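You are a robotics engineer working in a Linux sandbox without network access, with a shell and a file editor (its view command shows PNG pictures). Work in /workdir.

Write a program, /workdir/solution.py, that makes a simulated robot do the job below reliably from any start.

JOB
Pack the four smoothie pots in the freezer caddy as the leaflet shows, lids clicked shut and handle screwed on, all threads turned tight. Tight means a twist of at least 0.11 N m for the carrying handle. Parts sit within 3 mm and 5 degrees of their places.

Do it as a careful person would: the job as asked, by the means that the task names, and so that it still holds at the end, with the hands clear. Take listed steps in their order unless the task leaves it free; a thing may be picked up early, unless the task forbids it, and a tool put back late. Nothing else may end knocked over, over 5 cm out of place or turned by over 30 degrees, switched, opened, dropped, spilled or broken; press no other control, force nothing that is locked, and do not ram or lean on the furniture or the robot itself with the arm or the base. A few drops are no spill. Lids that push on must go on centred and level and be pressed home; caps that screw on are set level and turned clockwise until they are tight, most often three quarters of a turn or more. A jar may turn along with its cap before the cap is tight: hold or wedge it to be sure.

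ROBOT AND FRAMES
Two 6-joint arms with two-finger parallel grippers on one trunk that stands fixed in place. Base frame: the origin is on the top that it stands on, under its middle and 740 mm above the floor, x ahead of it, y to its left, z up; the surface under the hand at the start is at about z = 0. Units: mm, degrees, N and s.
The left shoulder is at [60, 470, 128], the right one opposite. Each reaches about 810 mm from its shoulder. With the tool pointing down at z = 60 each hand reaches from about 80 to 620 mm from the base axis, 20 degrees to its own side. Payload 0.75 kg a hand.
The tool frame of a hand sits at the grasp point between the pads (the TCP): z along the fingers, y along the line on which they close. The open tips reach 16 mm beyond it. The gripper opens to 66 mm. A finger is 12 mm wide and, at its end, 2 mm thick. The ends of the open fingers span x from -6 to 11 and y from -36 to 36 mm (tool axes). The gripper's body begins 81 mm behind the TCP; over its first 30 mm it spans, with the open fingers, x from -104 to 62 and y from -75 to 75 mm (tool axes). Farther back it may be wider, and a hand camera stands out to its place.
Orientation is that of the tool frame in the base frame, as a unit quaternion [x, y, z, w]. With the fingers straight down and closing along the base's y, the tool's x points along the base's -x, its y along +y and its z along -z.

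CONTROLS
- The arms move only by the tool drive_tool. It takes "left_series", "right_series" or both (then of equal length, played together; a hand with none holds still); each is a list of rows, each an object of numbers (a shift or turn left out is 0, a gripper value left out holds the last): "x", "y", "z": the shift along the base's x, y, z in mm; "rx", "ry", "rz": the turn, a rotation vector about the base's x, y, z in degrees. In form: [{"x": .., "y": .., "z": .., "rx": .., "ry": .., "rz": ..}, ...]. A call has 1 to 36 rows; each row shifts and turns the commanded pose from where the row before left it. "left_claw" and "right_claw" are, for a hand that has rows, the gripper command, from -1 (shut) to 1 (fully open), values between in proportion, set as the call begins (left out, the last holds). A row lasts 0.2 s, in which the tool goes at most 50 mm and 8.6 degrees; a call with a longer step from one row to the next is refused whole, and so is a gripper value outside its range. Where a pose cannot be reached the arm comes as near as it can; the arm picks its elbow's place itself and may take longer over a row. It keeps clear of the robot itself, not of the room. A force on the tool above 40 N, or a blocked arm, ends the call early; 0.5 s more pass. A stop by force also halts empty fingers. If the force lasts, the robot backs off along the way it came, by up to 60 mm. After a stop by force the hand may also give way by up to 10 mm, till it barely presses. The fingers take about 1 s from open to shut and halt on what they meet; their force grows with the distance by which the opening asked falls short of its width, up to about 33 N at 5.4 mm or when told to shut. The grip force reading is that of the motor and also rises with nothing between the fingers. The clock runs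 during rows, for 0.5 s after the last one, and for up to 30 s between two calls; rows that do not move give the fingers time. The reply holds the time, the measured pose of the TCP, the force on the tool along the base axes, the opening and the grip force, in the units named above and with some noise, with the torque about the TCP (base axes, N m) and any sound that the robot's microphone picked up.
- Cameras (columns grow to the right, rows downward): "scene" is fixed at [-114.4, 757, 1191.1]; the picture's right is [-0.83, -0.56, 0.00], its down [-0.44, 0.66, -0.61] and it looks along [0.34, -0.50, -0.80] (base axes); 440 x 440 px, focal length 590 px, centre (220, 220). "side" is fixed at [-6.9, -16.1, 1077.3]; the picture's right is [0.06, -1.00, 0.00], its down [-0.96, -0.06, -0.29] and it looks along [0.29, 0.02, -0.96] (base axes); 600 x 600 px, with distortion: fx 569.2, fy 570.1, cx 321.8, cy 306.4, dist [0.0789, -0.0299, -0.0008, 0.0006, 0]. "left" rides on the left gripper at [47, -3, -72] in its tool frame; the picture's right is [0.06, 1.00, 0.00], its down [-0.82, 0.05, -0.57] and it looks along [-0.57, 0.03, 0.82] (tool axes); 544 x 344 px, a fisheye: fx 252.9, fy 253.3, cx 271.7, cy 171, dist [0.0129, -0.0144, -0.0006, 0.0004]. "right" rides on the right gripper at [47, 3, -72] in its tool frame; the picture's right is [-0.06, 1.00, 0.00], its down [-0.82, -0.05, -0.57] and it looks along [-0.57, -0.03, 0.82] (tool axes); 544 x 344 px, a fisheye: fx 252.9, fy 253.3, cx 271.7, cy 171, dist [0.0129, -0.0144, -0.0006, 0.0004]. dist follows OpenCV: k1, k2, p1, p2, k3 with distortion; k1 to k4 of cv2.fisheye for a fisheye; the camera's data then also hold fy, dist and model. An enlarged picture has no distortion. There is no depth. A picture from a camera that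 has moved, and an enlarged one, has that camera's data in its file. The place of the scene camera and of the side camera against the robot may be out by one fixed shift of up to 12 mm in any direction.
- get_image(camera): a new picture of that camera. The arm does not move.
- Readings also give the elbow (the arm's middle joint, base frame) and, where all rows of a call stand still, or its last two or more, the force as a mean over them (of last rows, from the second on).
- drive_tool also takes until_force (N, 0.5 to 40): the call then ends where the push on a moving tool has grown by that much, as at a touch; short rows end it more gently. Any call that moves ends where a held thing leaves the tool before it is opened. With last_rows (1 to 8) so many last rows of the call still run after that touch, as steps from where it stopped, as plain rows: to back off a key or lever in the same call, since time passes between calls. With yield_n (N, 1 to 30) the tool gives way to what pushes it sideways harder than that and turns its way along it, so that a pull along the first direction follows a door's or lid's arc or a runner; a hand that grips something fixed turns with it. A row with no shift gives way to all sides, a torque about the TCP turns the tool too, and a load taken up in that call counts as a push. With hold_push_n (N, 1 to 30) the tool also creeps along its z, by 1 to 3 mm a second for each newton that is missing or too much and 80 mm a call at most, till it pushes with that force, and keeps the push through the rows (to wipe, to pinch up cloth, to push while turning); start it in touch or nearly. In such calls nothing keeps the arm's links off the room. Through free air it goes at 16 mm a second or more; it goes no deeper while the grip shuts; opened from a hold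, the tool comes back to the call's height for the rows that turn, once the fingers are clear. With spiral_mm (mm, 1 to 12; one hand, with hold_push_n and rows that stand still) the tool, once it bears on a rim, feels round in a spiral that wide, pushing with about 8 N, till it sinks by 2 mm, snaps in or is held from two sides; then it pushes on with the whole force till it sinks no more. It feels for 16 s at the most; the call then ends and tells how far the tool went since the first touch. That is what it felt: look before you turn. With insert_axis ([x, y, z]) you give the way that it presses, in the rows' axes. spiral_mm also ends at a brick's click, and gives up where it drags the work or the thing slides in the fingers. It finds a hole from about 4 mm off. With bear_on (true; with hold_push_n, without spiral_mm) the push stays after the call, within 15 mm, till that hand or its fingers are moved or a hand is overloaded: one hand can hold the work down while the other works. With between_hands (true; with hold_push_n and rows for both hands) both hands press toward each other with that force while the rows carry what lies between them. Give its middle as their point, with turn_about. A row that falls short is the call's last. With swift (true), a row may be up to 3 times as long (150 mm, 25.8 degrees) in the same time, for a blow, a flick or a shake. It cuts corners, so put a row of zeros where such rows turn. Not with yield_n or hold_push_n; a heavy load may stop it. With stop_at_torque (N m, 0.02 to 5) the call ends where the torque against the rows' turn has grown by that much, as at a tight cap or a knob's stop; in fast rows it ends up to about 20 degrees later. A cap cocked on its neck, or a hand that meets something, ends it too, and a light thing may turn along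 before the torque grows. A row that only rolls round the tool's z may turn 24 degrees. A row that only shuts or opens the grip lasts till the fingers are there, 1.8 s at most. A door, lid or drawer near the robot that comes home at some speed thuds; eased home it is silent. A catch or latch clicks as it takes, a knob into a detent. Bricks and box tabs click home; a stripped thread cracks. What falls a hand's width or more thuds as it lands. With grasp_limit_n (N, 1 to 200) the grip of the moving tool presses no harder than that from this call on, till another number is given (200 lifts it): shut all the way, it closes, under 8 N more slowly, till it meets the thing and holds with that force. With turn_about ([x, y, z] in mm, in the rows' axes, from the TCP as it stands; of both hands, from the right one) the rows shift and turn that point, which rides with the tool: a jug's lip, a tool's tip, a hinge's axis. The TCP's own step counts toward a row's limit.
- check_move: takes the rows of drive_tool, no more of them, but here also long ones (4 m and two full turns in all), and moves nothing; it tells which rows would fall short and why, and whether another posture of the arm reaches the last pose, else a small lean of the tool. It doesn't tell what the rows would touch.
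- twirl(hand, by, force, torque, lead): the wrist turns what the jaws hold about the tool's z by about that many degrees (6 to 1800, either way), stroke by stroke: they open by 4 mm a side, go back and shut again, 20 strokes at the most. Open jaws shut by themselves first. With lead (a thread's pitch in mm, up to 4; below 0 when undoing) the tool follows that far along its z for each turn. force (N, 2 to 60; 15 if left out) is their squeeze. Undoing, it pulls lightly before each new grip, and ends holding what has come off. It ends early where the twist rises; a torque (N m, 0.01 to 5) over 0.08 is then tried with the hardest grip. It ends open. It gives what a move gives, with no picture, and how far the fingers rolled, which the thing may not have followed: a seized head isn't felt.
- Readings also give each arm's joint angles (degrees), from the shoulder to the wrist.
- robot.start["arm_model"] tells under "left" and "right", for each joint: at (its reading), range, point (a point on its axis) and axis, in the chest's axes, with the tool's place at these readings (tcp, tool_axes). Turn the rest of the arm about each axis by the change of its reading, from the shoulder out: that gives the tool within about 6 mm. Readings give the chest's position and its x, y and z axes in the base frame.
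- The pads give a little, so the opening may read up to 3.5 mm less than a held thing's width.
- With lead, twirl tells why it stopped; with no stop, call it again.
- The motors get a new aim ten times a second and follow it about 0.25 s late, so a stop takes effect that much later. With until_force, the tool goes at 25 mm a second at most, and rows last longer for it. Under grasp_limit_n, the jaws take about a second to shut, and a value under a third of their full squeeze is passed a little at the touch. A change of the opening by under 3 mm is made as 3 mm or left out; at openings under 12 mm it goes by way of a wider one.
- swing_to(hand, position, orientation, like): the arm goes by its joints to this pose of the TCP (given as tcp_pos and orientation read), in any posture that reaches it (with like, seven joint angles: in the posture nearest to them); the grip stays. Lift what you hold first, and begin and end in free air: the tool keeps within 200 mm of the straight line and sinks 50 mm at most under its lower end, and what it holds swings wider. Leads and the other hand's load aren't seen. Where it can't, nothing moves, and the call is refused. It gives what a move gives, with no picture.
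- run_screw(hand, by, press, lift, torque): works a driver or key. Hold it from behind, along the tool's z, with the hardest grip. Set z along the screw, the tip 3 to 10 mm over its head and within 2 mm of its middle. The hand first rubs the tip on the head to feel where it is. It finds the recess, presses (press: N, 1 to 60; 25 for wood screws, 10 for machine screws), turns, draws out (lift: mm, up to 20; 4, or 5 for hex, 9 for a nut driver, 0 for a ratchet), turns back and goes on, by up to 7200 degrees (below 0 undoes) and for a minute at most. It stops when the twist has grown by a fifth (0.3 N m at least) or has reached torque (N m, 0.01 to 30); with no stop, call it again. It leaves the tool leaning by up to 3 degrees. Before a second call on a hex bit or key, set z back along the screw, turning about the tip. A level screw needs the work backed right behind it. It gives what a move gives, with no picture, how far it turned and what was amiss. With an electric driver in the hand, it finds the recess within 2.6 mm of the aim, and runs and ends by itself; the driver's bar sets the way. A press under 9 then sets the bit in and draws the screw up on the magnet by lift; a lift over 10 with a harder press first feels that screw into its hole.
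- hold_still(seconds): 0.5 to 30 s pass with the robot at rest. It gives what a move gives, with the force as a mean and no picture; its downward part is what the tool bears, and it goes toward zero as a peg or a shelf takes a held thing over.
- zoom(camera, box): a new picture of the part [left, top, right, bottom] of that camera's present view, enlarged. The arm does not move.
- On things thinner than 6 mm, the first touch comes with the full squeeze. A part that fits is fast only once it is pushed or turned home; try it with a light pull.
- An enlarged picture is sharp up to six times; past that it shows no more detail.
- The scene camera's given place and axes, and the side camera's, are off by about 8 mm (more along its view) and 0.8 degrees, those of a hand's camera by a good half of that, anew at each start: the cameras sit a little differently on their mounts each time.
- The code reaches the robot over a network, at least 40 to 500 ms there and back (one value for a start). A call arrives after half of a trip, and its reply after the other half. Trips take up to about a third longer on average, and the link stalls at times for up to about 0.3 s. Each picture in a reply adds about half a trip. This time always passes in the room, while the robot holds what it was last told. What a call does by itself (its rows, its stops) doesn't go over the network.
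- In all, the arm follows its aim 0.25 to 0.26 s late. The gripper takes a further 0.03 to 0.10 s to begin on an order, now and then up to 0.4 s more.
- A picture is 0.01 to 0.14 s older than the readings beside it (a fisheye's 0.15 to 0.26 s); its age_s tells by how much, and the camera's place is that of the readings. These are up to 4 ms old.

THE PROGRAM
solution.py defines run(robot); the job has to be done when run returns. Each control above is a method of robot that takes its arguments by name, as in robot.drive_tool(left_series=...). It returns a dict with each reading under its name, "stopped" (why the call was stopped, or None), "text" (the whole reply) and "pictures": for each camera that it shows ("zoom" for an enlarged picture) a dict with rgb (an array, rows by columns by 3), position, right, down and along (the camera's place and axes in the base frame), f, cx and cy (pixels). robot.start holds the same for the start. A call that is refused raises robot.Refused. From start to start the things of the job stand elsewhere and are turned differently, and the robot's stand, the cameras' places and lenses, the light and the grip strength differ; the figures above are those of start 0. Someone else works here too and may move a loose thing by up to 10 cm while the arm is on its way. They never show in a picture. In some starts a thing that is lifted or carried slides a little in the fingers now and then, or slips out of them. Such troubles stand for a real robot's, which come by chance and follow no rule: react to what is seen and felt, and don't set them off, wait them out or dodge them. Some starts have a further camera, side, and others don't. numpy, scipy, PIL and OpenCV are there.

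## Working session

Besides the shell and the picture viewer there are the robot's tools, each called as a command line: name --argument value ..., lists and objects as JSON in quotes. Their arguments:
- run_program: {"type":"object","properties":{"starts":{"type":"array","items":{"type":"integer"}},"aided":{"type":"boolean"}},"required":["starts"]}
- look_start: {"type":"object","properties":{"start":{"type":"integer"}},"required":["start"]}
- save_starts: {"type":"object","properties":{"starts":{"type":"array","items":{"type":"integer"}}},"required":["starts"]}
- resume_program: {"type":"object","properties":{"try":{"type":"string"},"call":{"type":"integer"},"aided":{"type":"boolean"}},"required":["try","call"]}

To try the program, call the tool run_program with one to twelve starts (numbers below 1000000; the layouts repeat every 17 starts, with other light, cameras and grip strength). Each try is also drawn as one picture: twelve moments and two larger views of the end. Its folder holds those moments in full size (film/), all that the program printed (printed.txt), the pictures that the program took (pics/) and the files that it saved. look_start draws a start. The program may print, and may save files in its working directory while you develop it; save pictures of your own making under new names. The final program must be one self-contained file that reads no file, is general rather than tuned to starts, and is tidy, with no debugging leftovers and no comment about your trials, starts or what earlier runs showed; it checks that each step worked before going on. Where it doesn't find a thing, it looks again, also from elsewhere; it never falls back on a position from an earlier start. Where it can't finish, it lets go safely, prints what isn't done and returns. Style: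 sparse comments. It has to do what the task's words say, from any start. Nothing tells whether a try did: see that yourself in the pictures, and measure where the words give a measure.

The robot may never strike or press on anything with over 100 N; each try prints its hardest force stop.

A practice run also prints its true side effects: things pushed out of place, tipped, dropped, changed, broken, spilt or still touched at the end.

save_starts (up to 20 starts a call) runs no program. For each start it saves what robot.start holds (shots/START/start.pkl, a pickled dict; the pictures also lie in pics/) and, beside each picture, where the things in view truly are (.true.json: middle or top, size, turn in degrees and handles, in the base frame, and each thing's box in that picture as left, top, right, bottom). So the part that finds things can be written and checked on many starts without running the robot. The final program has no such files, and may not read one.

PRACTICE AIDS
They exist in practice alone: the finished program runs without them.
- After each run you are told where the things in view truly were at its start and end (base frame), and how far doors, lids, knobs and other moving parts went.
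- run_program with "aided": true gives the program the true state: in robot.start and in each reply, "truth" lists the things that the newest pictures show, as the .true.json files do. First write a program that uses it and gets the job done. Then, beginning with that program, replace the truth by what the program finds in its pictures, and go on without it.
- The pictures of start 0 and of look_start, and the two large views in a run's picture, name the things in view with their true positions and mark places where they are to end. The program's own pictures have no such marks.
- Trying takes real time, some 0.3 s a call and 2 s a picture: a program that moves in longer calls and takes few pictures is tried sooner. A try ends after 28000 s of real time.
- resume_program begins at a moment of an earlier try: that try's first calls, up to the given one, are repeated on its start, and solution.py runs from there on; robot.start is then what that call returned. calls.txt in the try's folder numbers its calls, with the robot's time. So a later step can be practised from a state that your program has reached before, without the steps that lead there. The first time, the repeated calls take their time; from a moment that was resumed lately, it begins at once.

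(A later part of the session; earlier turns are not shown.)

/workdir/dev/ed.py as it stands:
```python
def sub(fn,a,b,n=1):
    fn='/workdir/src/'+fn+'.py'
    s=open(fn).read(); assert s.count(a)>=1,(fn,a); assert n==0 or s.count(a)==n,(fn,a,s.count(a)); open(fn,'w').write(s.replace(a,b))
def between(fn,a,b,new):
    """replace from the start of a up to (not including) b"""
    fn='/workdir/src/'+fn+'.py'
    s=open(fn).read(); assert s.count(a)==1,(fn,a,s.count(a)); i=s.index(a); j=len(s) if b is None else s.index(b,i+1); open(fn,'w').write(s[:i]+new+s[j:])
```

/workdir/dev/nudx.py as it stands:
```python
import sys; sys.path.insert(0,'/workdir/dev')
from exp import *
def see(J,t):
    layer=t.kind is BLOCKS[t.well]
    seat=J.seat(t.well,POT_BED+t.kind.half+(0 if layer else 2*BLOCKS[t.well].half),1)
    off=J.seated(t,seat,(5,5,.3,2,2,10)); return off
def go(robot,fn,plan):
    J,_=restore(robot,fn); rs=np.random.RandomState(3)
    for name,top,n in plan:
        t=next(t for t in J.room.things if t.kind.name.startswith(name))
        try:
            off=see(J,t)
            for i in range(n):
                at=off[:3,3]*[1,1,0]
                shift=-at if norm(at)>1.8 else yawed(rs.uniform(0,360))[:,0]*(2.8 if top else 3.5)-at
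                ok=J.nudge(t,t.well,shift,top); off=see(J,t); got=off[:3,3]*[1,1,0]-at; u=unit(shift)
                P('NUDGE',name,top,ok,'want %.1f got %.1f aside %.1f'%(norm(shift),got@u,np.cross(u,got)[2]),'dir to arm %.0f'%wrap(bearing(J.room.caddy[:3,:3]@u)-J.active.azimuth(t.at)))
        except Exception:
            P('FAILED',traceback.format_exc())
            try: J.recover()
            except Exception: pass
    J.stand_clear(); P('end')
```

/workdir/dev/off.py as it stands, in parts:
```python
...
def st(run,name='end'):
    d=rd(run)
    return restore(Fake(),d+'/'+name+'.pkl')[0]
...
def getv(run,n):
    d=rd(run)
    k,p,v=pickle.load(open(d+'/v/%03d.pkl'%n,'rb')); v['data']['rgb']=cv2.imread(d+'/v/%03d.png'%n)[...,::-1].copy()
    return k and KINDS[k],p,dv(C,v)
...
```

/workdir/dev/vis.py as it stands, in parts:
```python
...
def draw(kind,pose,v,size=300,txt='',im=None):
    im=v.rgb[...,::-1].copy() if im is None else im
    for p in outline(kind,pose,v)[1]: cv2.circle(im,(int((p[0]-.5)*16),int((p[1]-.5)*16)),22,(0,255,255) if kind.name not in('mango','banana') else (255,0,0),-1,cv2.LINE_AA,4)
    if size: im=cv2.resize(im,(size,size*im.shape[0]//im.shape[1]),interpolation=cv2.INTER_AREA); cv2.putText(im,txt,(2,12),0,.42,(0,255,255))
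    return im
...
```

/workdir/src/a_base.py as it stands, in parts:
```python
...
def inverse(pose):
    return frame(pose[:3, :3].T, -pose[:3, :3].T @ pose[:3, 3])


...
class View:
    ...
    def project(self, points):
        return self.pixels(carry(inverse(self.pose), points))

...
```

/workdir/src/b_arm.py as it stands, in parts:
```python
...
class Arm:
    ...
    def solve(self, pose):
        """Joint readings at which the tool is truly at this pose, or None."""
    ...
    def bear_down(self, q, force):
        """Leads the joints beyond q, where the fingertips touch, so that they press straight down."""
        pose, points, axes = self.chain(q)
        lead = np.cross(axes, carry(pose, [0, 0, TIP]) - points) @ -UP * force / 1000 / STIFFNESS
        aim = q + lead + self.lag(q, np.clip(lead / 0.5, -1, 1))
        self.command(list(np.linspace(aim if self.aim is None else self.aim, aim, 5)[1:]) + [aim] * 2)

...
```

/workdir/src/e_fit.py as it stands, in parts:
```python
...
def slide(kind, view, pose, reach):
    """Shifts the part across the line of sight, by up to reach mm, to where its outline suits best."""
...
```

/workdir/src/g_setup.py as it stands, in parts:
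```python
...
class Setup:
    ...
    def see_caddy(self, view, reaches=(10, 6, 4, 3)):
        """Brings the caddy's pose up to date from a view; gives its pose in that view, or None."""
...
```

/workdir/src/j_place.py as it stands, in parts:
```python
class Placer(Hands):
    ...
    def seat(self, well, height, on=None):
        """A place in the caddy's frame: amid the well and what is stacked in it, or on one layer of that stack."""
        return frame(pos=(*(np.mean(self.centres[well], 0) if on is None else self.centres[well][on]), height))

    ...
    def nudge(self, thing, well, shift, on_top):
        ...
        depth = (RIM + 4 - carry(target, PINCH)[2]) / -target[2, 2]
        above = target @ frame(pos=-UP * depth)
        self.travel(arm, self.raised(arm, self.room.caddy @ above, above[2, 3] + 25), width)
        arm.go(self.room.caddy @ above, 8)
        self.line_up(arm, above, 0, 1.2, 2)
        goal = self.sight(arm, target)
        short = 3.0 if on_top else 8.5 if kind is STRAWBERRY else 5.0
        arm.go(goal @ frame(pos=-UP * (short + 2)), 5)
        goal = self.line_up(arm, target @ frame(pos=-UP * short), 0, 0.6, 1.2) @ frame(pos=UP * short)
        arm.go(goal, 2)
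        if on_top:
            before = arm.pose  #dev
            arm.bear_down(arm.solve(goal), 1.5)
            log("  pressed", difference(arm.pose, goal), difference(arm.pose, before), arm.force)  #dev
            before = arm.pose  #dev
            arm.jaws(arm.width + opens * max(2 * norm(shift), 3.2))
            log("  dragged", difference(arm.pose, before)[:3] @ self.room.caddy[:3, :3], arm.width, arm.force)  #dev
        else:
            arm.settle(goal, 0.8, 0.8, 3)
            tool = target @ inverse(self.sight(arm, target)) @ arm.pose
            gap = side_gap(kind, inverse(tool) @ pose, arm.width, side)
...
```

```bash
cd /workdir && grep -v "  caddy" runs/030_start2/out.txt | cut -c1-170
```

```text
 520   seated raspberry block 0.94 [ 0.53 -4.04  0.12] tilt 0.6 yaw 0.7 right 0 TRUE [ 0.97 -4.47 -0.05] #1
 520   nudge raspberry block [-0.53  4.04 -0.  ] on top 0.2 right 36 1 1 z [ 0.  0. -1.]
 523   lined up [0.38 0.89 1.07 0.07 0.07 0.11] [64.37 32.34 69.08 -2.12 77.26 51.43]
 528   lined up [ 0.18 -0.05 -0.19  0.41  0.06  0.13] [64.38 34.16 72.33 -2.14 72.16 51.5 ]
 530   pressed [-0.3   0.36 -0.3   0.13 -0.08 -0.06] [ 0.12  0.22 -0.28  0.11 -0.06 -0.  ] [ 8.9 19.   6.5]
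 532   dragged [-0.1  -0.56 -0.11] 44.2 [ 8.8 16.5  7.5]
 537   seated raspberry block 0.87 [ 0.19 -0.6   0.13] tilt 0.7 yaw 0.1 right 0 TRUE [ 0.24 -1.4  -0.05] #2
 537 NUDGE rasp True True want 4.1 got 3.5 aside -0.1 dir to arm 37
 537   nudge raspberry block [-2.85 -0.28  0.  ] on top 0.1 right 36 -1 -1 z [ 0.  0. -1.]
 544   lined up [ 0.32 -0.95  0.77 -0.88 -0.71  0.06] [ 67.78  33.71  66.58  -1.25  77.56 -33.56]
 558   lined up [-0.2  -0.21 -0.52  0.52 -1.   -0.77] [ 67.78  36.29  68.43  -1.47  74.54 -34.39]
 560   pressed [-0.34  0.71 -0.37  0.02 -0.    0.12] [-0.21 -0.47 -0.91 -0.   -0.18 -0.19] [2.3 6.5 2.7]
 562   dragged [ 0.35 -0.3  -0.01] 30.2 [ 3.9 11.3  3.9]
 567   seated raspberry block 0.93 [-1.79 -1.45  0.07] tilt 0.6 yaw 0.4 right 0 TRUE [-1.84 -2.22 -0.05] #3
 567 NUDGE rasp True True want 2.9 got 2.1 aside 0.7 dir to arm 125
 567   nudge raspberry block [ 1.79  1.45 -0.  ] on top 0.3 right 36 -1 1 z [ 0.  0. -1.]
 570   lined up [ 0.11 -1.04 -0.59  0.09 -0.64 -0.24] [ 67.36  32.02  69.26  -1.85  77.23 -67.48]
 577   lined up [ 0.49 -0.17 -0.05 -0.07 -0.52  0.3 ] [ 67.35  33.66  73.14  -1.85  71.72 -66.9 ]
 579   pressed [ 0.03 -0.28  2.06 -0.07  0.01  0.2 ] [ 1.22 -0.01  0.34  0.07 -0.04  0.08] [ -6.2 -14.3  -0.7]
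 581   dragged [ 0.06  0.05 -0.32] 41.0 [-1.  -2.7  2.1]
 586   seated raspberry block 0.91 [-1.79 -1.48  0.13] tilt 0.9 yaw 0.0 right 0 TRUE [-1.84 -2.22 -0.05] #4
 586 NUDGE rasp True True want 2.3 got -0.0 aside -0.0 dir to arm -21
 586   nudge raspberry block [ 1.79  1.48 -0.  ] on top 0.3 right 36 -1 1 z [ 0.  0. -1.]
 589   lined up [-0.34  0.42  0.44  0.25 -0.58  0.03] [ 67.29  31.78  69.86  -2.01  76.88 -67.78]
 604   lined up [-0.02  0.06 -1.03  0.12 -0.83 -0.29] [ 67.2   33.82  72.61  -1.65  72.45 -68.24]
 606   pressed [-1.16  0.58 -0.63  0.25  0.08  0.08] [-0.61 -0.81 -2.02  0.04  0.18 -0.19] [2.9 9.  1.6]
 608   dragged [-0.14 -0.36  0.17] 41.0 [-1.1 -2.3  0.7]
 613   seated raspberry block 0.94 [-1.12 -0.64  0.1 ] tilt 0.5 yaw 0.2 right 0 TRUE [-0.76 -1.31 -0.05] #5
 613 NUDGE rasp True True want 2.3 got 1.1 aside 0.2 dir to arm -21
 613   nudge raspberry block [ 0.39 -2.07  0.  ] on top 1.6 right 36 1 -1 z [ 0.  0. -1.]
 618   lined up [ 0.49 -0.14 -0.52  0.03  0.66  0.16] [64.89 32.92 67.74 -2.63 77.78 48.79]
 628   lined up [-0.16  0.17 -0.1  -0.5   0.67  0.24] [64.76 34.09 72.46 -2.46 71.18 48.75]
 630   pressed [-0.48 -0.41 -0.2  -0.02 -0.13 -0.21] [-0.64  0.19 -1.14  0.04 -0.12  0.04] [5.9 9.8 5.3]
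 632   dragged [-0.23  0.16  0.11] 33.6 [4.  8.4 5.4]
 637   seated raspberry block 0.92 [-1.39 -1.9   0.15] tilt 0.6 yaw 0.3 right 0 TRUE [-0.85 -2.3  -0.05] #6
 637 NUDGE rasp True True want 2.1 got 1.2 aside -0.5 dir to arm -140
 637   nudge raspberry block [ 1.39  1.9  -0.  ] on top 0.3 right 36 -1 1 z [ 0.  0. -1.]
 643   lined up [ 0.75  0.43 -0.39  0.32 -0.64  0.09] [ 66.77  31.69  69.82  -1.87  77.5  -82.72]
 651   lined up [ 0.34 -0.45 -0.87 -0.09 -0.27  0.1 ] [ 66.76  33.13  73.87  -1.87  71.38 -82.71]
 653   pressed [-0.88  0.29 -0.49 -0.09  0.1   0.1 ] [ 0.07 -0.72 -0.59 -0.08  0.15 -0.01] [0.4 3.4 3. ]
 655   dragged [ 0.3  -0.19  0.06] 39.6 [0.9 1.8 2.4]
 660   seated raspberry block 0.94 [-1.11 -1.67  0.15] tilt 0.6 yaw 1.1 right 0 TRUE [-0.85 -2.3  -0.05] #7
 660 NUDGE rasp True True want 2.4 got 0.4 aside -0.1 dir to arm -6
 660   nudge raspberry block [ 1.11  1.67 -0.  ] on top 0.3 right 36 -1 1 z [ 0.  0. -1.]
 663   lined up [ 0.15 -0.27  1.12 -0.22 -0.49 -0.08] [ 66.61  31.51  70.4   -1.8   76.52 -85.63]
 702   lined up [ 0.58 -0.32  0.47  0.09 -0.47  0.1 ] [ 66.6   33.36  73.72  -1.71  71.53 -85.48]
 704   pressed [-0.95 -1.85 -0.06 -0.16  0.3  -0.02] [-0.67 -1.08  0.14 -0.25  0.34 -0.03] [-0.6  1.5  1.8]
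 706   dragged [ 0.01 -0.46  0.4 ] 38.9 [ -5.  -11.6  -0.8]
 711   seated raspberry block 0.94 [-1.08 -1.69  0.16] tilt 0.7 yaw 0.7 right 0 TRUE [-0.85 -2.3  -0.05] #8
 711 NUDGE rasp True True want 2.0 got 0.0 aside -0.0 dir to arm -4
 713   seated spinach block 0.95 [-0.51  0.17 -0.12] tilt 0.1 yaw -0.9 right 16 TRUE [-1.42 -0.67 -0.05] #9
 713   nudge spinach block [-0.2   2.54  0.  ] on top 1.3 left 36 -1 -1 z [ 0.  0. -1.]
 717   lined up [ 0.75 -0.36 -1.23  0.09 -0.14 -0.24] [58.3  15.31 95.49  3.39 69.29 68.99]
 720   lined up [-0.02  0.23 -0.45 -0.1  -0.4   0.03] [58.2  18.14 98.49  3.55 63.55 68.52]
 722   pressed [-1.02 -1.75 -0.34 -0.22  0.05 -0.2 ] [ 0.25  0.3  -0.23 -0.16 -0.08 -0.13] [  6.2 -13.1   5.6]
 724   dragged [0.04 0.05 0.41] 31.2 [ 1.2 -4.2  2. ]
 729   seated spinach block 0.78 [-0.47  2.56 -0.1 ] tilt 0.2 yaw -0.1 left 16 TRUE [-1.16  2.32 -0.05] #10
 729 NUDGE spin True True want 2.5 got 2.4 aside -0.2 dir to arm 160
 729   nudge spinach block [ 0.47 -2.56  0.  ] on top 0.3 left 36 -1 1 z [ 0.  0. -1.]
 732   lined up [-0.98 -0.07 -0.54  0.21  0.08 -0.08] [58.32 14.86 96.31  3.17 68.62 74.71]
 743   lined up [ 0.07  0.42 -0.53 -0.73 -0.25  0.06] [58.54 17.8  98.94  3.06 63.7  74.85]
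 745   pressed [ 1.03 -0.4  -0.54 -0.29  0.11  0.12] [ 0.29  0.38 -0.34 -0.03 -0.   -0.23] [ 2.7 -6.2  4.5]
 747   dragged [0.27 0.48 0.3 ] 40.3 [0.3 0.2 3.1]
 752   seated spinach block 0.74 [ 0.63  0.68 -0.23] tilt 0.1 yaw -0.9 left 16 TRUE [ 0.66  0.15 -0.05] #11
 752 NUDGE spin True True want 2.6 got 2.0 aside 0.7 dir to arm -14
 752   nudge spinach block [-3.43 -0.87  0.  ] on top 1.3 left 26 -1 1 z [ 0.  0. -1.]
 755   lined up [-0.51 -0.46  0.47  0.13 -0.05  0.17] [ 57.14  19.47  89.47   2.97  71.04 -12.67]
 765   lined up [-0.48  0.2   0.59 -0.65 -0.05 -0.56] [ 57.39  22.41  91.94   2.46  66.32 -11.46]
 767   pressed [ 1.1  -1.15  0.29 -0.3  -0.35  0.05] [-0.27  0.03 -0.45 -0.12  0.03 -0.05] [ 3.6 -7.9  3.3]
 769   dragged [0.41 0.65 0.03] 34.3 [-0.8  3.2  0.5]
 774   seated spinach block 0.73 [-2.84  0.73 -0.04] tilt 0.0 yaw 2.3 left 16 TRUE [-3.33  0.5  -0.05] #12
 774 NUDGE spin True True want 3.5 got 3.4 aside -0.9 dir to arm -100
 774   nudge spinach block [ 2.84 -0.73  0.  ] on top 0.1 left 36 1 1 z [ 0.  0. -1.]
 777   lined up [-0.49  0.17 -0.17  0.23  0.05  0.11] [ 61.98  16.45  93.97   3.06  69.45 -36.54]
 780   lined up [ 0.03 -0.58 -0.3  -0.07 -0.05 -0.33] [ 62.06  19.05  97.01   2.96  64.19 -36.04]
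 782   pressed [-0.81  0.43  0.14  0.03 -0.12  0.14] [ 0.08  0.07 -0.01  0.01 -0.    0.01] [ 0.3 -0.6  2.3]
 784   dragged [ 0.15  0.04 -0.05] 42.5 [-0.2 -0.2  2.4]
 789   seated spinach block 0.72 [ 0.19  0.18 -0.23] tilt 0.1 yaw 0.2 left 16 TRUE [-0.43 -0.76 -0.05] #13
 789 NUDGE spin True True want 2.9 got 3.1 aside 0.2 dir to arm 51
 791   seated carrot block 0.9 [ 0.68  0.19 -0.15] tilt 0.0 yaw 0.1 left 32 TRUE [-0.12  0.15 -0.05] #14
 791   nudge carrot block [ 1.51 -1.93  0.  ] on top 0.5 left 36 -1 -1 z [ 0.  0. -1.]
 794   lined up [-0.28 -0.61  0.55  0.19 -0.12  0.09] [ 49.87  30.59  71.4    3.02  78.08 -86.05]
 806   lined up [ 0.13 -0.43  0.26  0.29  0.47  0.01] [ 50.06  31.98  75.75   2.64  71.75 -85.7 ]
 808   pressed [ 0.25  0.59  0.19 -0.05 -0.21 -0.13] [ 0.72  0.64  0.17  0.13 -0.16 -0.14] [ 4.4 -4.9  4.4]
 810   dragged [-0.05  0.23 -0.44] 30.7 [ 4.9 -6.2  6.2]
 815   seated carrot block 0.91 [ 2.61 -0.78 -0.11] tilt 0.3 yaw 1.3 left 32 TRUE [ 1.78 -1.02 -0.05] #15
 815 NUDGE carr True True want 2.5 got 2.0 aside 0.9 dir to arm 4
 815   nudge carrot block [-2.61  0.78  0.  ] on top 0.2 left 26 -1 1 z [ 0.  0. -1.]
 818   lined up [ 0.1  -0.11 -0.   -0.07 -0.58 -0.06] [ 48.91  29.82  72.65   2.99  77.92 -51.61]
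 823   lined up [ 0.22 -0.01 -0.44 -0.67  0.07  0.52] [ 49.09  31.72  76.04   2.49  72.73 -51.76]
 825   pressed [ 0.28  0.32 -0.07  0.07 -0.3  -0.03] [ 0.07  0.09  0.08  0.1  -0.14 -0.21] [-2.1  1.5  1.8]
 827   dragged [-0.01  0.21 -0.05] 31.9 [ 2.6 -3.4  3.1]
 832   seated carrot block 0.9 [ 0.24  0.18 -0.15] tilt 0.2 yaw 1.2 left 32 TRUE [-0.12  0.15 -0.05] #16
 832 NUDGE carr True True want 2.7 got 2.5 aside -0.2 dir to arm -141
 832   nudge carrot block [ 1.98 -1.88  0.  ] on top 0.5 left 36 -1 -1 z [ 0.  0. -1.]
 835   lined up [ 0.94 -0.62  0.06  0.49 -0.03 -0.03] [ 49.62  30.27  71.89   3.19  77.77 -77.76]
 841   lined up [ 0.09  0.09 -0.23 -0.04 -0.2  -0.22] [ 49.68  32.5   74.71   3.03  73.06 -77.46]
 843   pressed [ 0.39 -0.   -0.28 -0.   -0.11 -0.12] [-0.17 -0.09 -0.26 -0.09  0.05 -0.06] [ 5.7 -6.4  3. ]
 845   dragged [-0.2   0.26 -0.09] 29.5 [ 7.5 -8.   5.8]
 850   seated carrot block 0.89 [ 1.8  -1.72 -0.11] tilt 0.1 yaw 1.3 left 32 TRUE [ 1.7  -2.02 -0.05] #17
 850 NUDGE carr True True want 2.7 got 2.4 aside -0.3 dir to arm 12
 850   nudge carrot block [-1.8   1.72  0.  ] on top 0.3 left 26 -1 1 z [ 0.  0. -1.]
 856   lined up [-0.73  0.3   0.98  0.13 -0.19  0.16] [ 49.7   30.38  71.89   3.08  77.92 -77.98]
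 868   lined up [ 0.14 -0.32 -0.44 -0.32 -0.65  0.04] [ 49.68  32.22  75.16   3.17  73.32 -77.92]
 870   pressed [-0.19  0.1  -0.42 -0.01  0.06 -0.02] [ 0.01 -0.01  0.08 -0.01 -0.    0.  ] [ 3.5 -3.9  3.7]
 872   dragged [0.   0.17 0.17] 30.7 [ 2.4 -4.5  2.3]
 877   seated carrot block 0.89 [ 0.27  0.21 -0.15] tilt 0.1 yaw -0.4 left 32 TRUE [-0.12  0.15 -0.05] #18
 877 NUDGE carr True True want 2.5 got 2.4 aside -0.3 dir to arm -168
 882 end
```

```bash
cd /workdir && python3 - <<'E'
import sys; sys.path.insert(0,'/workdir/dev')
from ed import *
sub('b_arm','np.clip(lead / 0.5, -1, 1)','np.clip(lead / [0.5, 0.1, 0.1, 0.5, 0.5, 0.5], -1, 1)')
sub('j_place','arm.bear_down(arm.solve(goal), 1.5)','arm.bear_down(arm.solve(goal), 2)')
sub('j_place','0, 0.6, 1.2) @ frame','0, 1.1 if on_top else 0.7, 1.5) @ frame')
E
cat > solution.py <<'E'
import sys; sys.path.insert(0,'/workdir/dev')
from nudx import *
def run(robot): go(robot,'/workdir/runs/024_start2/s14.pkl',[('banana',False,4),('kiwi',False,4),('straw',False,4),('mango',False,4),('kiwi',True,4),('banana',True,3)])
E
```

```text
(no output)
```

resume_program --try "024_start2" --call 729 --aided true

```text
start 2: the program ran to its end; ended at 2295 s after 595 calls; force stops 0; side effects: none; picture: runs/031_start2/film.png
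truly, at the start (base frame, mm): freezer caddy middle [322.0, 50.0, 24.0], turned 5.0 degrees; freezer pot middle [480.0, 345.0, 39.0], turned -22.0 degrees; frozen spinach block middle [426.0, -192.0, 19.0], turned 58.0 degrees; banana chunk middle [327.0, -281.0, 20.0], turned -23.0 degrees; freezer pot middle [275.0, 330.0, 39.0], turned 111.0 degrees; frozen carrot block middle [479.0, -96.0, 17.0], turned -60.0 degrees; mango cube middle [275.0, -115.0, 19.0], turned -90.0 degrees; freezer pot middle [350.0, 320.0, 39.0], turned -90.0 degrees; frozen raspberry block middle [449.0, -258.0, 19.0], turned 100.0 degrees; hulled strawberry middle [374.0, -284.0, 22.0], turned -9.0 degrees; freezer pot middle [350.0, 230.0, 39.0], turned -90.0 degrees; frozen blueberry block middle [241.0, -269.0, 19.0], turned 83.0 degrees; kiwi chunk middle [349.0, -204.0, 17.0], turned -91.0 degrees; pot lid middle [384.0, 403.0, 14.0], turned -109.0 degrees; pot lid middle [231.0, 487.0, 6.0], turned -66.0 degrees; pot lid middle [73.0, 309.0, 6.0], turned -51.0 degrees
truly, at the end (base frame, mm): freezer caddy middle [322.0, 50.0, 24.0], turned 5.0 degrees; freezer pot middle [370.0, 9.0, 45.0], turned -122.0 degrees; frozen spinach block middle [273.0, 91.0, 29.0], turned 50.0 degrees; banana chunk middle [273.0, 90.0, 52.0], turned 9.0 degrees; freezer pot middle [282.0, 1.0, 45.0], turned 79.0 degrees; frozen carrot block middle [362.0, 99.0, 29.0], turned 4.0 degrees; mango cube middle [365.0, 101.0, 51.0], turned -85.0 degrees; freezer pot middle [362.0, 97.0, 45.0], turned -94.0 degrees; frozen raspberry block middle [283.0, -2.0, 29.0], turned 137.0 degrees; hulled strawberry middle [281.0, 1.0, 54.0], turned 30.0 degrees; freezer pot middle [273.0, 90.0, 45.0], turned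 -111.0 degrees; frozen blueberry block middle [370.0, 6.0, 29.0], turned 89.0 degrees; kiwi chunk middle [370.0, 11.0, 49.0], turned -79.0 degrees; pot lid middle [384.0, 403.0, 14.0], turned -109.0 degrees; pot lid middle [231.0, 487.0, 6.0], turned -66.0 degrees; pot lid middle [73.0, 309.0, 6.0], turned -51.0 degrees
```

```bash
cd /workdir && grep -v "  caddy\|lined up" runs/031_start2/out.txt | cut -c1-150
```

```text
 731   seated banana 0.9 [0.85 1.98 0.04] tilt 0.4 yaw -0.7 right 16 TRUE [ 0.74  1.15 -0.15] #1
 731   nudge banana [-0.85 -1.98 -0.  ] side 2.2 left 36 -1 1 z [ 0.08  0.19 -0.98]
 745   beside -1.1939306015160824 [-0.44 -0.38 -0.2  -0.16  0.02 -0.14]
 754   seated banana 0.53 [-0.07  0.36  0.12] tilt 0.0 yaw -0.5 left 16 TRUE [-0.43 -0.76 -0.15] #2
 754 NUDGE banana False True want 2.2 got 1.8 aside -0.2 dir to arm -48
 754   nudge banana [-3.25 -1.46  0.  ] side 0.5 left 36 -1 1 z [ 0.1   0.04 -0.99]
 770   beside 1.1713866583912136 [ 0.03 -0.28  0.96 -0.27  0.02  0.34]
 779   seated banana 0.5 [-2.33 -0.82  0.09] tilt 0.0 yaw 0.5 left 16 TRUE [-2.51 -1.58 -0.15] #3
 779 NUDGE banana False True want 3.6 got 2.5 aside 0.1 dir to arm -90
 779   nudge banana [ 2.33  0.82 -0.  ] side 1.0 left 36 1 1 z [-0.2  -0.07 -0.98]
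 795   beside 0.051622268366600665 [ 0.13 -0.59  0.59  0.14  0.2  -0.1 ]
 804   seated banana 0.56 [0.53 0.14 0.13] tilt 0.1 yaw -1.2 left 16 TRUE [ 0.57 -0.84 -0.15] #4
 804 NUDGE banana False True want 2.5 got 3.0 aside -0.0 dir to arm 85
 804   nudge banana [-1.44 -3.52  0.  ] side 0.7 left 36 -1 1 z [ 0.04  0.1  -0.99]
 816   beside 0.9393988219303004 [-0.04  0.06  0.42 -0.09  0.16  0.07]
 825   seated banana 0.6 [-0.33 -2.45  0.12] tilt 0.0 yaw -0.7 left 16 TRUE [-0.6  -2.75 -0.15] #5
 825 NUDGE banana False True want 3.8 got 2.7 aside 0.2 dir to arm -46
 827   seated kiwi 0.43 [0.89 0.18 0.09] tilt 0.1 yaw -2.2 left 8 TRUE [ 0.06  0.61 -0.3 ] #6
 827   nudge kiwi [-1.78  3.21  0.  ] side 1.5 left 16 1 1 z [ 0.1  -0.18 -0.98]
 838   beside -0.03223838521203032 [-0.3   0.31  0.72  0.06  0.7   0.11]
 847   seated kiwi 0.66 [-1.66  4.56  0.18] tilt 0.1 yaw 0.9 left 8 TRUE [-1.59  4.77 -0.3 ] #7
 847 NUDGE kiwi False True want 3.7 got 5.1 aside 0.1 dir to arm -180
 847   nudge kiwi [ 1.66 -4.56 -0.  ] side 4.1 right 16 -1 1 z [-0.11  0.29 -0.95]
 865   beside 0.8436784229504757 [ 0.15  0.97  3.28 -0.07  0.13 -0.04]
 874   seated kiwi 0.79 [0.19 2.53 0.12] tilt 0.0 yaw 1.7 right 8 TRUE [ 0.23  2.61 -0.3 ] #8
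 874 NUDGE kiwi False True want 4.9 got 2.5 aside 1.0 dir to arm -123
 874   nudge kiwi [-0.19 -2.53 -0.  ] side 1.8 right 16 -1 1 z [ 0.02  0.31 -0.95]
 895   beside -0.2690391766037339 [-0.04 -0.49  1.78  0.76 -0.42 -0.45]
 904   seated kiwi 0.76 [-2.51  0.75  0.13] tilt 0.1 yaw 2.9 right 8 TRUE [-1.93  0.79 -0.3 ] #9
 904 NUDGE kiwi False True want 2.5 got 2.0 aside -2.6 dir to arm -147
 904   nudge kiwi [ 2.51 -0.75 -0.  ] side 5.0 right 36 -1 1 z [-0.25  0.22 -0.94]
 928   beside -1.4378723032679295 [-0.01  0.69 -0.3   0.47  0.45  0.24]
 937   seated kiwi 0.8 [0.19 1.52 0.13] tilt 0.1 yaw 2.5 right 8 TRUE [ 0.14  1.61 -0.3 ] #10
 937 NUDGE kiwi False True want 2.6 got 2.4 aside 1.5 dir to arm -69
 939   seated strawberry 0.63 [-0.89  0.15  0.01] tilt 0.1 yaw -0.6 right 0 TRUE [-0.67 -0.31  0.4 ] #11
 939   nudge strawberry [-2.6  -0.39  0.  ] side 0.6 right 16 1 1 z [ 0.  0. -1.]
 971   beside 0.5392934921012257 [-0.47  0.95 -0.51 -0.33  0.4   0.2 ]
 980   seated strawberry 0.54 [-3.65  0.83  0.  ] tilt 0.1 yaw 0.4 right 0 TRUE [-2.75 -1.13  0.4 ] #12
 980 NUDGE straw False True want 2.6 got 2.6 aside -1.1 dir to arm 128
 980   nudge strawberry [ 3.65 -0.83 -0.  ] side 0.1 right 36 -1 1 z [ 0.  0. -1.]
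1022   beside 2.8580989950882074 [-0.51  0.74  0.42  0.47  0.13  0.12]
1031   seated strawberry 0.68 [-0.6  -1.32  0.01] tilt 0.1 yaw -0.7 right 0 TRUE [-0.76 -1.31  0.4 ] #13
1031 NUDGE straw False True want 3.7 got 3.5 aside -1.4 dir to arm -73
1031   nudge strawberry [ 3.33 -0.86  0.  ] side 0.1 right 36 -1 1 z [ 0.  0. -1.]
1042   beside 2.564119767681099 [-0.    0.06  0.69  0.64 -0.16 -0.01]
1051   seated strawberry 0.53 [ 3.52 -1.17  0.04] tilt 0.1 yaw -0.4 right 0 TRUE [ 3.23 -1.66  0.4 ] #14
1051 NUDGE straw False True want 3.4 got 3.9 aside 1.2 dir to arm -74
1051   nudge strawberry [-3.52  1.17 -0.  ] side 0.3 right 16 1 1 z [ 0.  0. -1.]
1084   beside 3.4505834923995753 [0.71 0.95 0.73 0.14 0.44 0.21]
1093   seated strawberry 0.7 [-0.82 -0.99  0.01] tilt 0.1 yaw -1.3 right 0 TRUE [-0.76 -1.31  0.4 ] #15
1093 NUDGE straw False True want 3.7 got 4.2 aside 1.2 dir to arm 101
1095   seated mango 0.82 [-0.56  2.02 -0.1 ] tilt 2.8 yaw -1.6 right 16 TRUE [-1.03  1.23  0.1 ] #16
1095   nudge mango [ 0.56 -2.02  0.  ] side 1.8 left 36 -1 1 z [-0.03  0.1  -0.99]
1110   beside 0.49960455735058584 [ 0.27 -0.05 -0.13 -0.    0.    0.01]
1119   seated mango 0.67 [ 0.01 -0.87 -0.09] tilt 1.7 yaw -1.0 left 16 TRUE [-0.21 -0.85  0.1 ] #17
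1119 NUDGE mango False True want 2.1 got 2.9 aside -0.2 dir to arm -19
1119   nudge mango [ 2.77 -1.26  0.  ] side 0.7 left 36 1 1 z [-0.1   0.04 -0.99]
1130   beside 0.5975330894882439 [ 1.28 -0.28  1.86 -0.47 -0.67  0.07]
1139   seated mango 0.6 [ 2.54 -1.89 -0.07] tilt 1.9 yaw -0.9 left 16 TRUE [ 2.69 -2.1   0.1 ] #18
1139 NUDGE mango False True want 3.0 got 2.7 aside 0.1 dir to arm 32
1139   nudge mango [-2.54  1.89  0.  ] side 1.3 left 16 -1 1 z [ 0.17 -0.12 -0.98]
1156   beside 2.1361376900004547 [ 0.75 -0.99  2.17 -0.54 -0.94 -0.16]
1165   seated mango 0.64 [-0.67 -0.11 -0.06] tilt 1.7 yaw -1.5 left 16 TRUE [-1.12  0.24  0.1 ] #19
1165 NUDGE mango False True want 3.2 got 3.6 aside 0.5 dir to arm -161
1165   nudge mango [3.14 2.6  0.  ] side 0.5 left 16 1 1 z [-0.08 -0.07 -0.99]
1177   beside 1.1978444050932062 [-0.26  0.71  0.6   0.23  0.03  0.02]
1186   seated mango 0.52 [ 3.71  4.11 -0.07] tilt 0.3 yaw -0.6 left 16 TRUE [4.21 3.79 0.1 ] #20
1186 NUDGE mango False True want 4.1 got 6.1 aside 0.5 dir to arm 95
1188   seated kiwi 0.83 [0.35 1.3  0.12] tilt 0.1 yaw -1.0 left 8 TRUE [ 0.14  1.61 -0.3 ] #21
1188   nudge kiwi [0.39 1.4  0.  ] on top 0.8 left 36 -1 -1 z [ 0.  0. -1.]
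1196   pressed [ 0.09  0.56 -2.39  0.18  0.07 -0.08] [-0.13  0.48 -1.18  0.05  0.03  0.02] [ 1.3 -1.5  6.4]
1198   dragged [-0.71 -0.22  0.14] 31.7 [-0.9 -1.6  6.4]
1203   seated kiwi 0.78 [0.15 3.24 0.13] tilt 0.0 yaw 0.6 left 8 TRUE [ 0.32  3.6  -0.3 ] #22
1203 NUDGE kiwi True True want 1.5 got 1.8 aside 0.7 dir to arm 135
1203   nudge kiwi [-0.15 -3.24 -0.  ] on top 0.7 left 36 -1 1 z [ 0.  0. -1.]
1213   pressed [-0.36  0.49 -1.04  0.2   0.2  -0.1 ] [-0.75  1.13 -0.39  0.35  0.14 -0.04] [-2.6  3.6  4.2]
1215   dragged [ 0.12  0.54 -0.48] 41.5 [ 3.5 -2.1  6.5]
1220   seated kiwi 0.83 [-0.53  1.46  0.12] tilt 0.0 yaw -0.2 left 8 TRUE [-0.85  1.7  -0.3 ] #23
1220 NUDGE kiwi True True want 3.2 got 1.8 aside -0.6 dir to arm -32
1220   nudge kiwi [ 3.19 -0.57  0.  ] on top 0.9 left 36 1 1 z [-0.02 -0.14 -0.99]
1232   pressed [-0.45  0.53 -1.66  0.11 -0.36 -0.31] [ 0.44  1.39 -2.28  0.12  0.02 -0.26] [ 3.5 -6.   6.9]
1234   dragged [-0.25  0.34 -0.25] 40.6 [ 0.5 -1.8  6.2]
1239   seated kiwi 0.87 [2.52 2.23 0.12] tilt 0.0 yaw 1.9 left 8 TRUE [ 2.22  2.43 -0.3 ] #24
1239 NUDGE kiwi True True want 3.2 got 2.9 aside 1.3 dir to arm 51
1239   nudge kiwi [-2.52 -2.23 -0.  ] on top 0.8 left 36 -1 1 z [ 0.09 -0.1  -0.99]
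1256   pressed [-0.36  1.84 -1.41  0.4   0.07 -0.11] [-1.58  1.5  -2.45  0.36  0.38  0.01] [ 3.2 -5.1  7.9]
1258   dragged [-0.02  0.42 -0.24] 41.5 [-4.5  8.1  4.1]
1263   seated kiwi 0.84 [0.04 1.27 0.07] tilt 0.1 yaw 0.2 left 8 TRUE [ 0.14  1.61 -0.3 ] #25
1263 NUDGE kiwi True True want 3.4 got 2.5 aside -0.9 dir to arm -77
1265   seated banana 0.57 [-0.4  -2.41  0.12] tilt 0.0 yaw -0.2 left 16 TRUE [-0.6  -2.75 -0.15] #26
1265   nudge banana [ 0.4   2.41 -0.  ] on top 0.2 left 36 -1 -1 z [ 0.  0. -1.]
1275   pressed [ 0.11  0.23 -1.39  0.19  0.01  0.21] [-0.04 -0.45 -1.19 -0.19 -0.01  0.05] [ 1.7 -3.2  6.1]
1277   dragged [-0.55 -0.04 -0.32] 30.7 [1.4 0.8 5.6]
1282   seated banana 0.6 [-0.83 -0.69  0.13] tilt 0.0 yaw 0.2 left 16 TRUE [-1.51 -1.66 -0.15] #27
1282 NUDGE banana True True want 2.4 got 1.6 aside 0.7 dir to arm 146
1282   nudge banana [-1.77  1.71  0.  ] on top 0.3 left 36 1 -1 z [ 0.  0. -1.]
1293   pressed [-1.25  0.47 -1.35 -0.09 -0.09 -0.25] [-0.07  0.58 -0.94  0.06 -0.07 -0.55] [ 2.9 -5.   6.5]
1295   dragged [ 0.03  0.27 -0.56] 31.0 [-0.3  1.9  5.5]
1300   seated banana 0.56 [-2.65  1.1   0.12] tilt 0.0 yaw 0.1 left 16 TRUE [-3.33  0.5  -0.15] #28
1300 NUDGE banana True True want 2.5 got 2.6 aside -0.0 dir to arm -158
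1300   nudge banana [ 2.65 -1.1  -0.  ] on top 0.2 left 36 1 1 z [ 0.  0. -1.]
1312   pressed [-0.29  0.69 -1.28 -0.02 -0.12  0.05] [-0.59  0.84 -0.73  0.16  0.21 -0.01] [ 1.  -2.7  6.9]
1314   dragged [-0.12  0.32 -0.3 ] 40.8 [-1.3  1.3  6.2]
1319   seated banana 0.52 [-0.62  0.86  0.09] tilt 0.0 yaw -0.2 left 16 TRUE [-1.34  0.33 -0.15] #29
1319 NUDGE banana True True want 2.9 got 2.0 aside 0.6 dir to arm 43
1324 end
```

```bash
cd /workdir && cat > /tmp/a.py <<'E'
import sys; sys.path.insert(0,'/workdir/dev')
from off import *
J=st((24,2),'s14'); ims=[]
C.log=lambda *a,**k:None
for n in range(1,30):
    k,p,v=getv((31,2),n); w=[w for w in FRUIT if FRUIT[w] is k][0]; b=BLOCKS[w]
    cad=J.see_caddy(v); first=cad@J.seat(w,29,1)
    pose=fit(b,[v],slide(b,v,first,4)[0],(5,5,.1,.1,.1,1),first=first); off=inverse(first)@pose[0]
    print(n,k.name,'block',off[:2,3],'%.2f'%pose[1],'fruit',(inverse(first)@p)[:2,3])
    if n in(1,6,8,10,11,16,19,20):
        im=draw(k,p,v,None,im=draw(b,pose[0],v,None)); c=v.project(p[:3,3]).astype(int); ims.append(cv2.resize(im[max(c[1]-130,0):c[1]+130,c[0]-130:c[0]+130],(320,320)))
cv2.imwrite('/tmp/m.png',np.vstack([np.hstack(ims[i:i+4]) for i in range(0,len(ims),4)]))
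E
python3 /tmp/a.py
```

```text
1 banana block [-0.57  0.3 ] 0.80 fruit [0.85 1.98]
2 banana block [-1.47 -0.7 ] 0.72 fruit [-0.07  0.36]
3 banana block [-1.42 -0.77] 0.73 fruit [-2.33 -0.82]
4 banana block [-1.37 -0.72] 0.73 fruit [0.53 0.14]
5 banana block [-1.4 -0.7] 0.73 fruit [-0.33 -2.45]
6 kiwi block [0.12 0.32] 0.76 fruit [0.89 0.18]
7 kiwi block [-0.96  2.4 ] 0.67 fruit [-1.66  4.56]
8 kiwi block [ 1.32 -1.42] 0.60 fruit [0.19 2.53]
9 kiwi block [-0.09 -3.21] 0.63 fruit [-2.51  0.75]
10 kiwi block [ 1.78 -2.63] 0.64 fruit [0.19 1.52]
11 strawberry block [ 0.43 -4.05] 0.87 fruit [-0.89  0.15]
12 strawberry block [ 0.41 -4.08] 0.87 fruit [-3.65  0.83]
13 strawberry block [ 0.48 -4.08] 0.88 fruit [-0.6  -1.32]
14 strawberry block [ 0.56 -4.03] 0.84 fruit [ 3.52 -1.17]
15 strawberry block [ 0.46 -4.04] 0.89 fruit [-0.82 -0.99]
16 mango block [0.7  0.25] 0.93 fruit [-0.56  2.02]
17 mango block [ 1.39 -1.9 ] 0.86 fruit [ 0.01 -0.85]
18 mango block [ 2.21 -2.32] 0.85 fruit [ 2.54 -1.88]
19 mango block [-1.81  0.16] 0.84 fruit [-0.67 -0.11]
20 mango block [0.43 2.04] 0.78 fruit [3.71 4.12]
21 kiwi block [ 1.63 -2.22] 0.58 fruit [0.35 1.3 ]
22 kiwi block [ 1.37 -0.68] 0.60 fruit [0.15 3.24]
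23 kiwi block [ 0.77 -2.4 ] 0.59 fruit [-0.53  1.46]
24 kiwi block [ 2.53 -1.81] 0.61 fruit [2.52 2.23]
25 kiwi block [ 0.1 -2.9] 0.58 fruit [0.04 1.27]
26 banana block [-1.47 -0.64] 0.72 fruit [-0.4  -2.41]
27 banana block [-1.75  1.43] 0.74 fruit [-0.83 -0.69]
28 banana block [-3.22  3.29] 0.80 fruit [-2.65  1.1 ]
29 banana block [-0.55  2.56] 0.70 fruit [-0.62  0.87]
```

View /tmp/m.png

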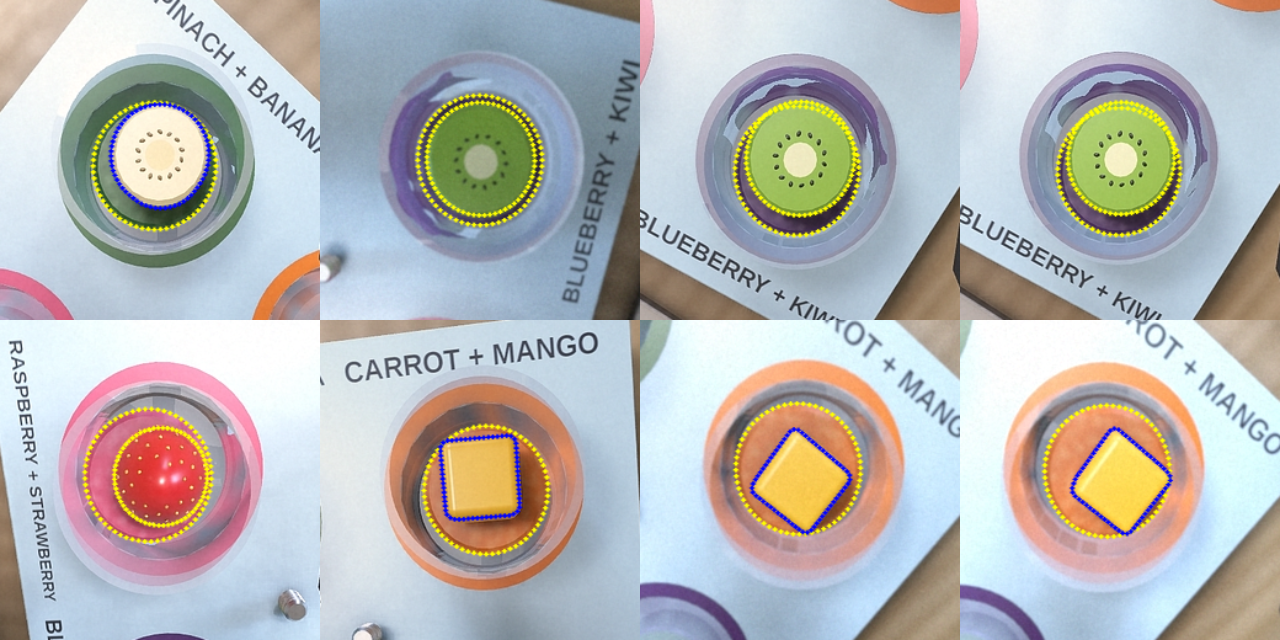

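```bash
cd /workdir && cat > /tmp/a.py <<'E'
import sys; sys.path.insert(0,'/workdir/dev')
from off import *
J=st((24,2),'s14'); ims=[]
C.log=lambda *a,**k:None
for run,N_ in ((30,18),(31,29)):
  for n in range(1,N_+1,2):
    k,p,v=getv((run,2),n); w=[w for w in FRUIT if k in(FRUIT[w],BLOCKS[w])][0]
    cad=J.see_caddy(v); first=cad@J.seat(w,45,0)
    pose=fit(POT,[v],slide(POT,v,first,2)[0],(1,1,.3,.3,.3,1),first=first); off=inverse(first)@pose[0]
    print(run,n,w,'pot',off[:3,3],'%.2f'%pose[1],'before',J.centres[w][1]-WELLS[w])
    if n in(1,9,11,17):
        im=draw(POT,pose[0],v,None); c=v.project(p[:3,3]).astype(int); ims.append(cv2.resize(im[max(c[1]-150,0):c[1]+150,c[0]-150:c[0]+150],(320,320)))
cv2.imwrite('/tmp/m.png',np.vstack([np.hstack(ims[i:i+4]) for i in range(0,len(ims),4)]))
E
python3 /tmp/a.py
```

```text
30 1 pink pot [-0.1  -0.82  0.05] 0.80 before [-0.36  0.07]
30 3 pink pot [0.64 0.1  0.03] 0.70 before [-0.36  0.07]
30 5 pink pot [0.19 0.8  0.05] 0.76 before [-0.36  0.07]
30 7 pink pot [-0.23  0.76  0.04] 0.81 before [-0.36  0.07]
30 9 green pot [ 0.09 -0.37 -0.05] 0.69 before [ 0.01 -0.21]
30 11 green pot [ 0.73  0.26 -0.2 ] 0.48 before [ 0.01 -0.21]
30 13 green pot [ 0.26  0.62 -0.25] 0.49 before [ 0.01 -0.21]
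30 15 orange pot [ 0.24 -1.03 -0.15] 0.49 before [ 0.07 -0.81]
30 17 orange pot [ 0.25 -1.48 -0.31] 0.30 before [ 0.07 -0.81]
31 1 green pot [ 0.07 -0.2  -0.04] 0.65 before [ 0.01 -0.21]
31 3 green pot [ 0.1  -0.19 -0.38] 0.46 before [ 0.01 -0.21]
31 5 green pot [ 0.09 -0.23 -0.35] 0.46 before [ 0.01 -0.21]
31 7 purple pot [ 0.45 -0.81  0.01] 0.62 before [ 0.27 -0.64]
31 9 purple pot [ 0.16 -0.76  0.  ] 0.47 before [ 0.27 -0.64]
31 11 pink pot [-0.15 -0.85 -0.05] 0.78 before [-0.36  0.07]
31 13 pink pot [-0.15 -0.84 -0.05] 0.74 before [-0.36  0.07]
31 15 pink pot [-0.12 -0.82 -0.09] 0.75 before [-0.36  0.07]
31 17 orange pot [ 0.14 -0.94 -0.07] 0.64 before [ 0.07 -0.81]
31 19 orange pot [-0.12 -0.7  -0.13] 0.70 before [ 0.07 -0.81]
31 21 purple pot [ 0.65 -0.71 -0.31] 0.50 before [ 0.27 -0.64]
31 23 purple pot [ 0.5  -0.43  0.02] 0.62 before [ 0.27 -0.64]
31 25 purple pot [ 0.43 -0.86 -0.09] 0.62 before [ 0.27 -0.64]
31 27 green pot [ 0.19 -0.02 -0.37] 0.33 before [ 0.01 -0.21]
31 29 green pot [-0.14  0.22 -0.33] 0.27 before [ 0.01 -0.21]
```

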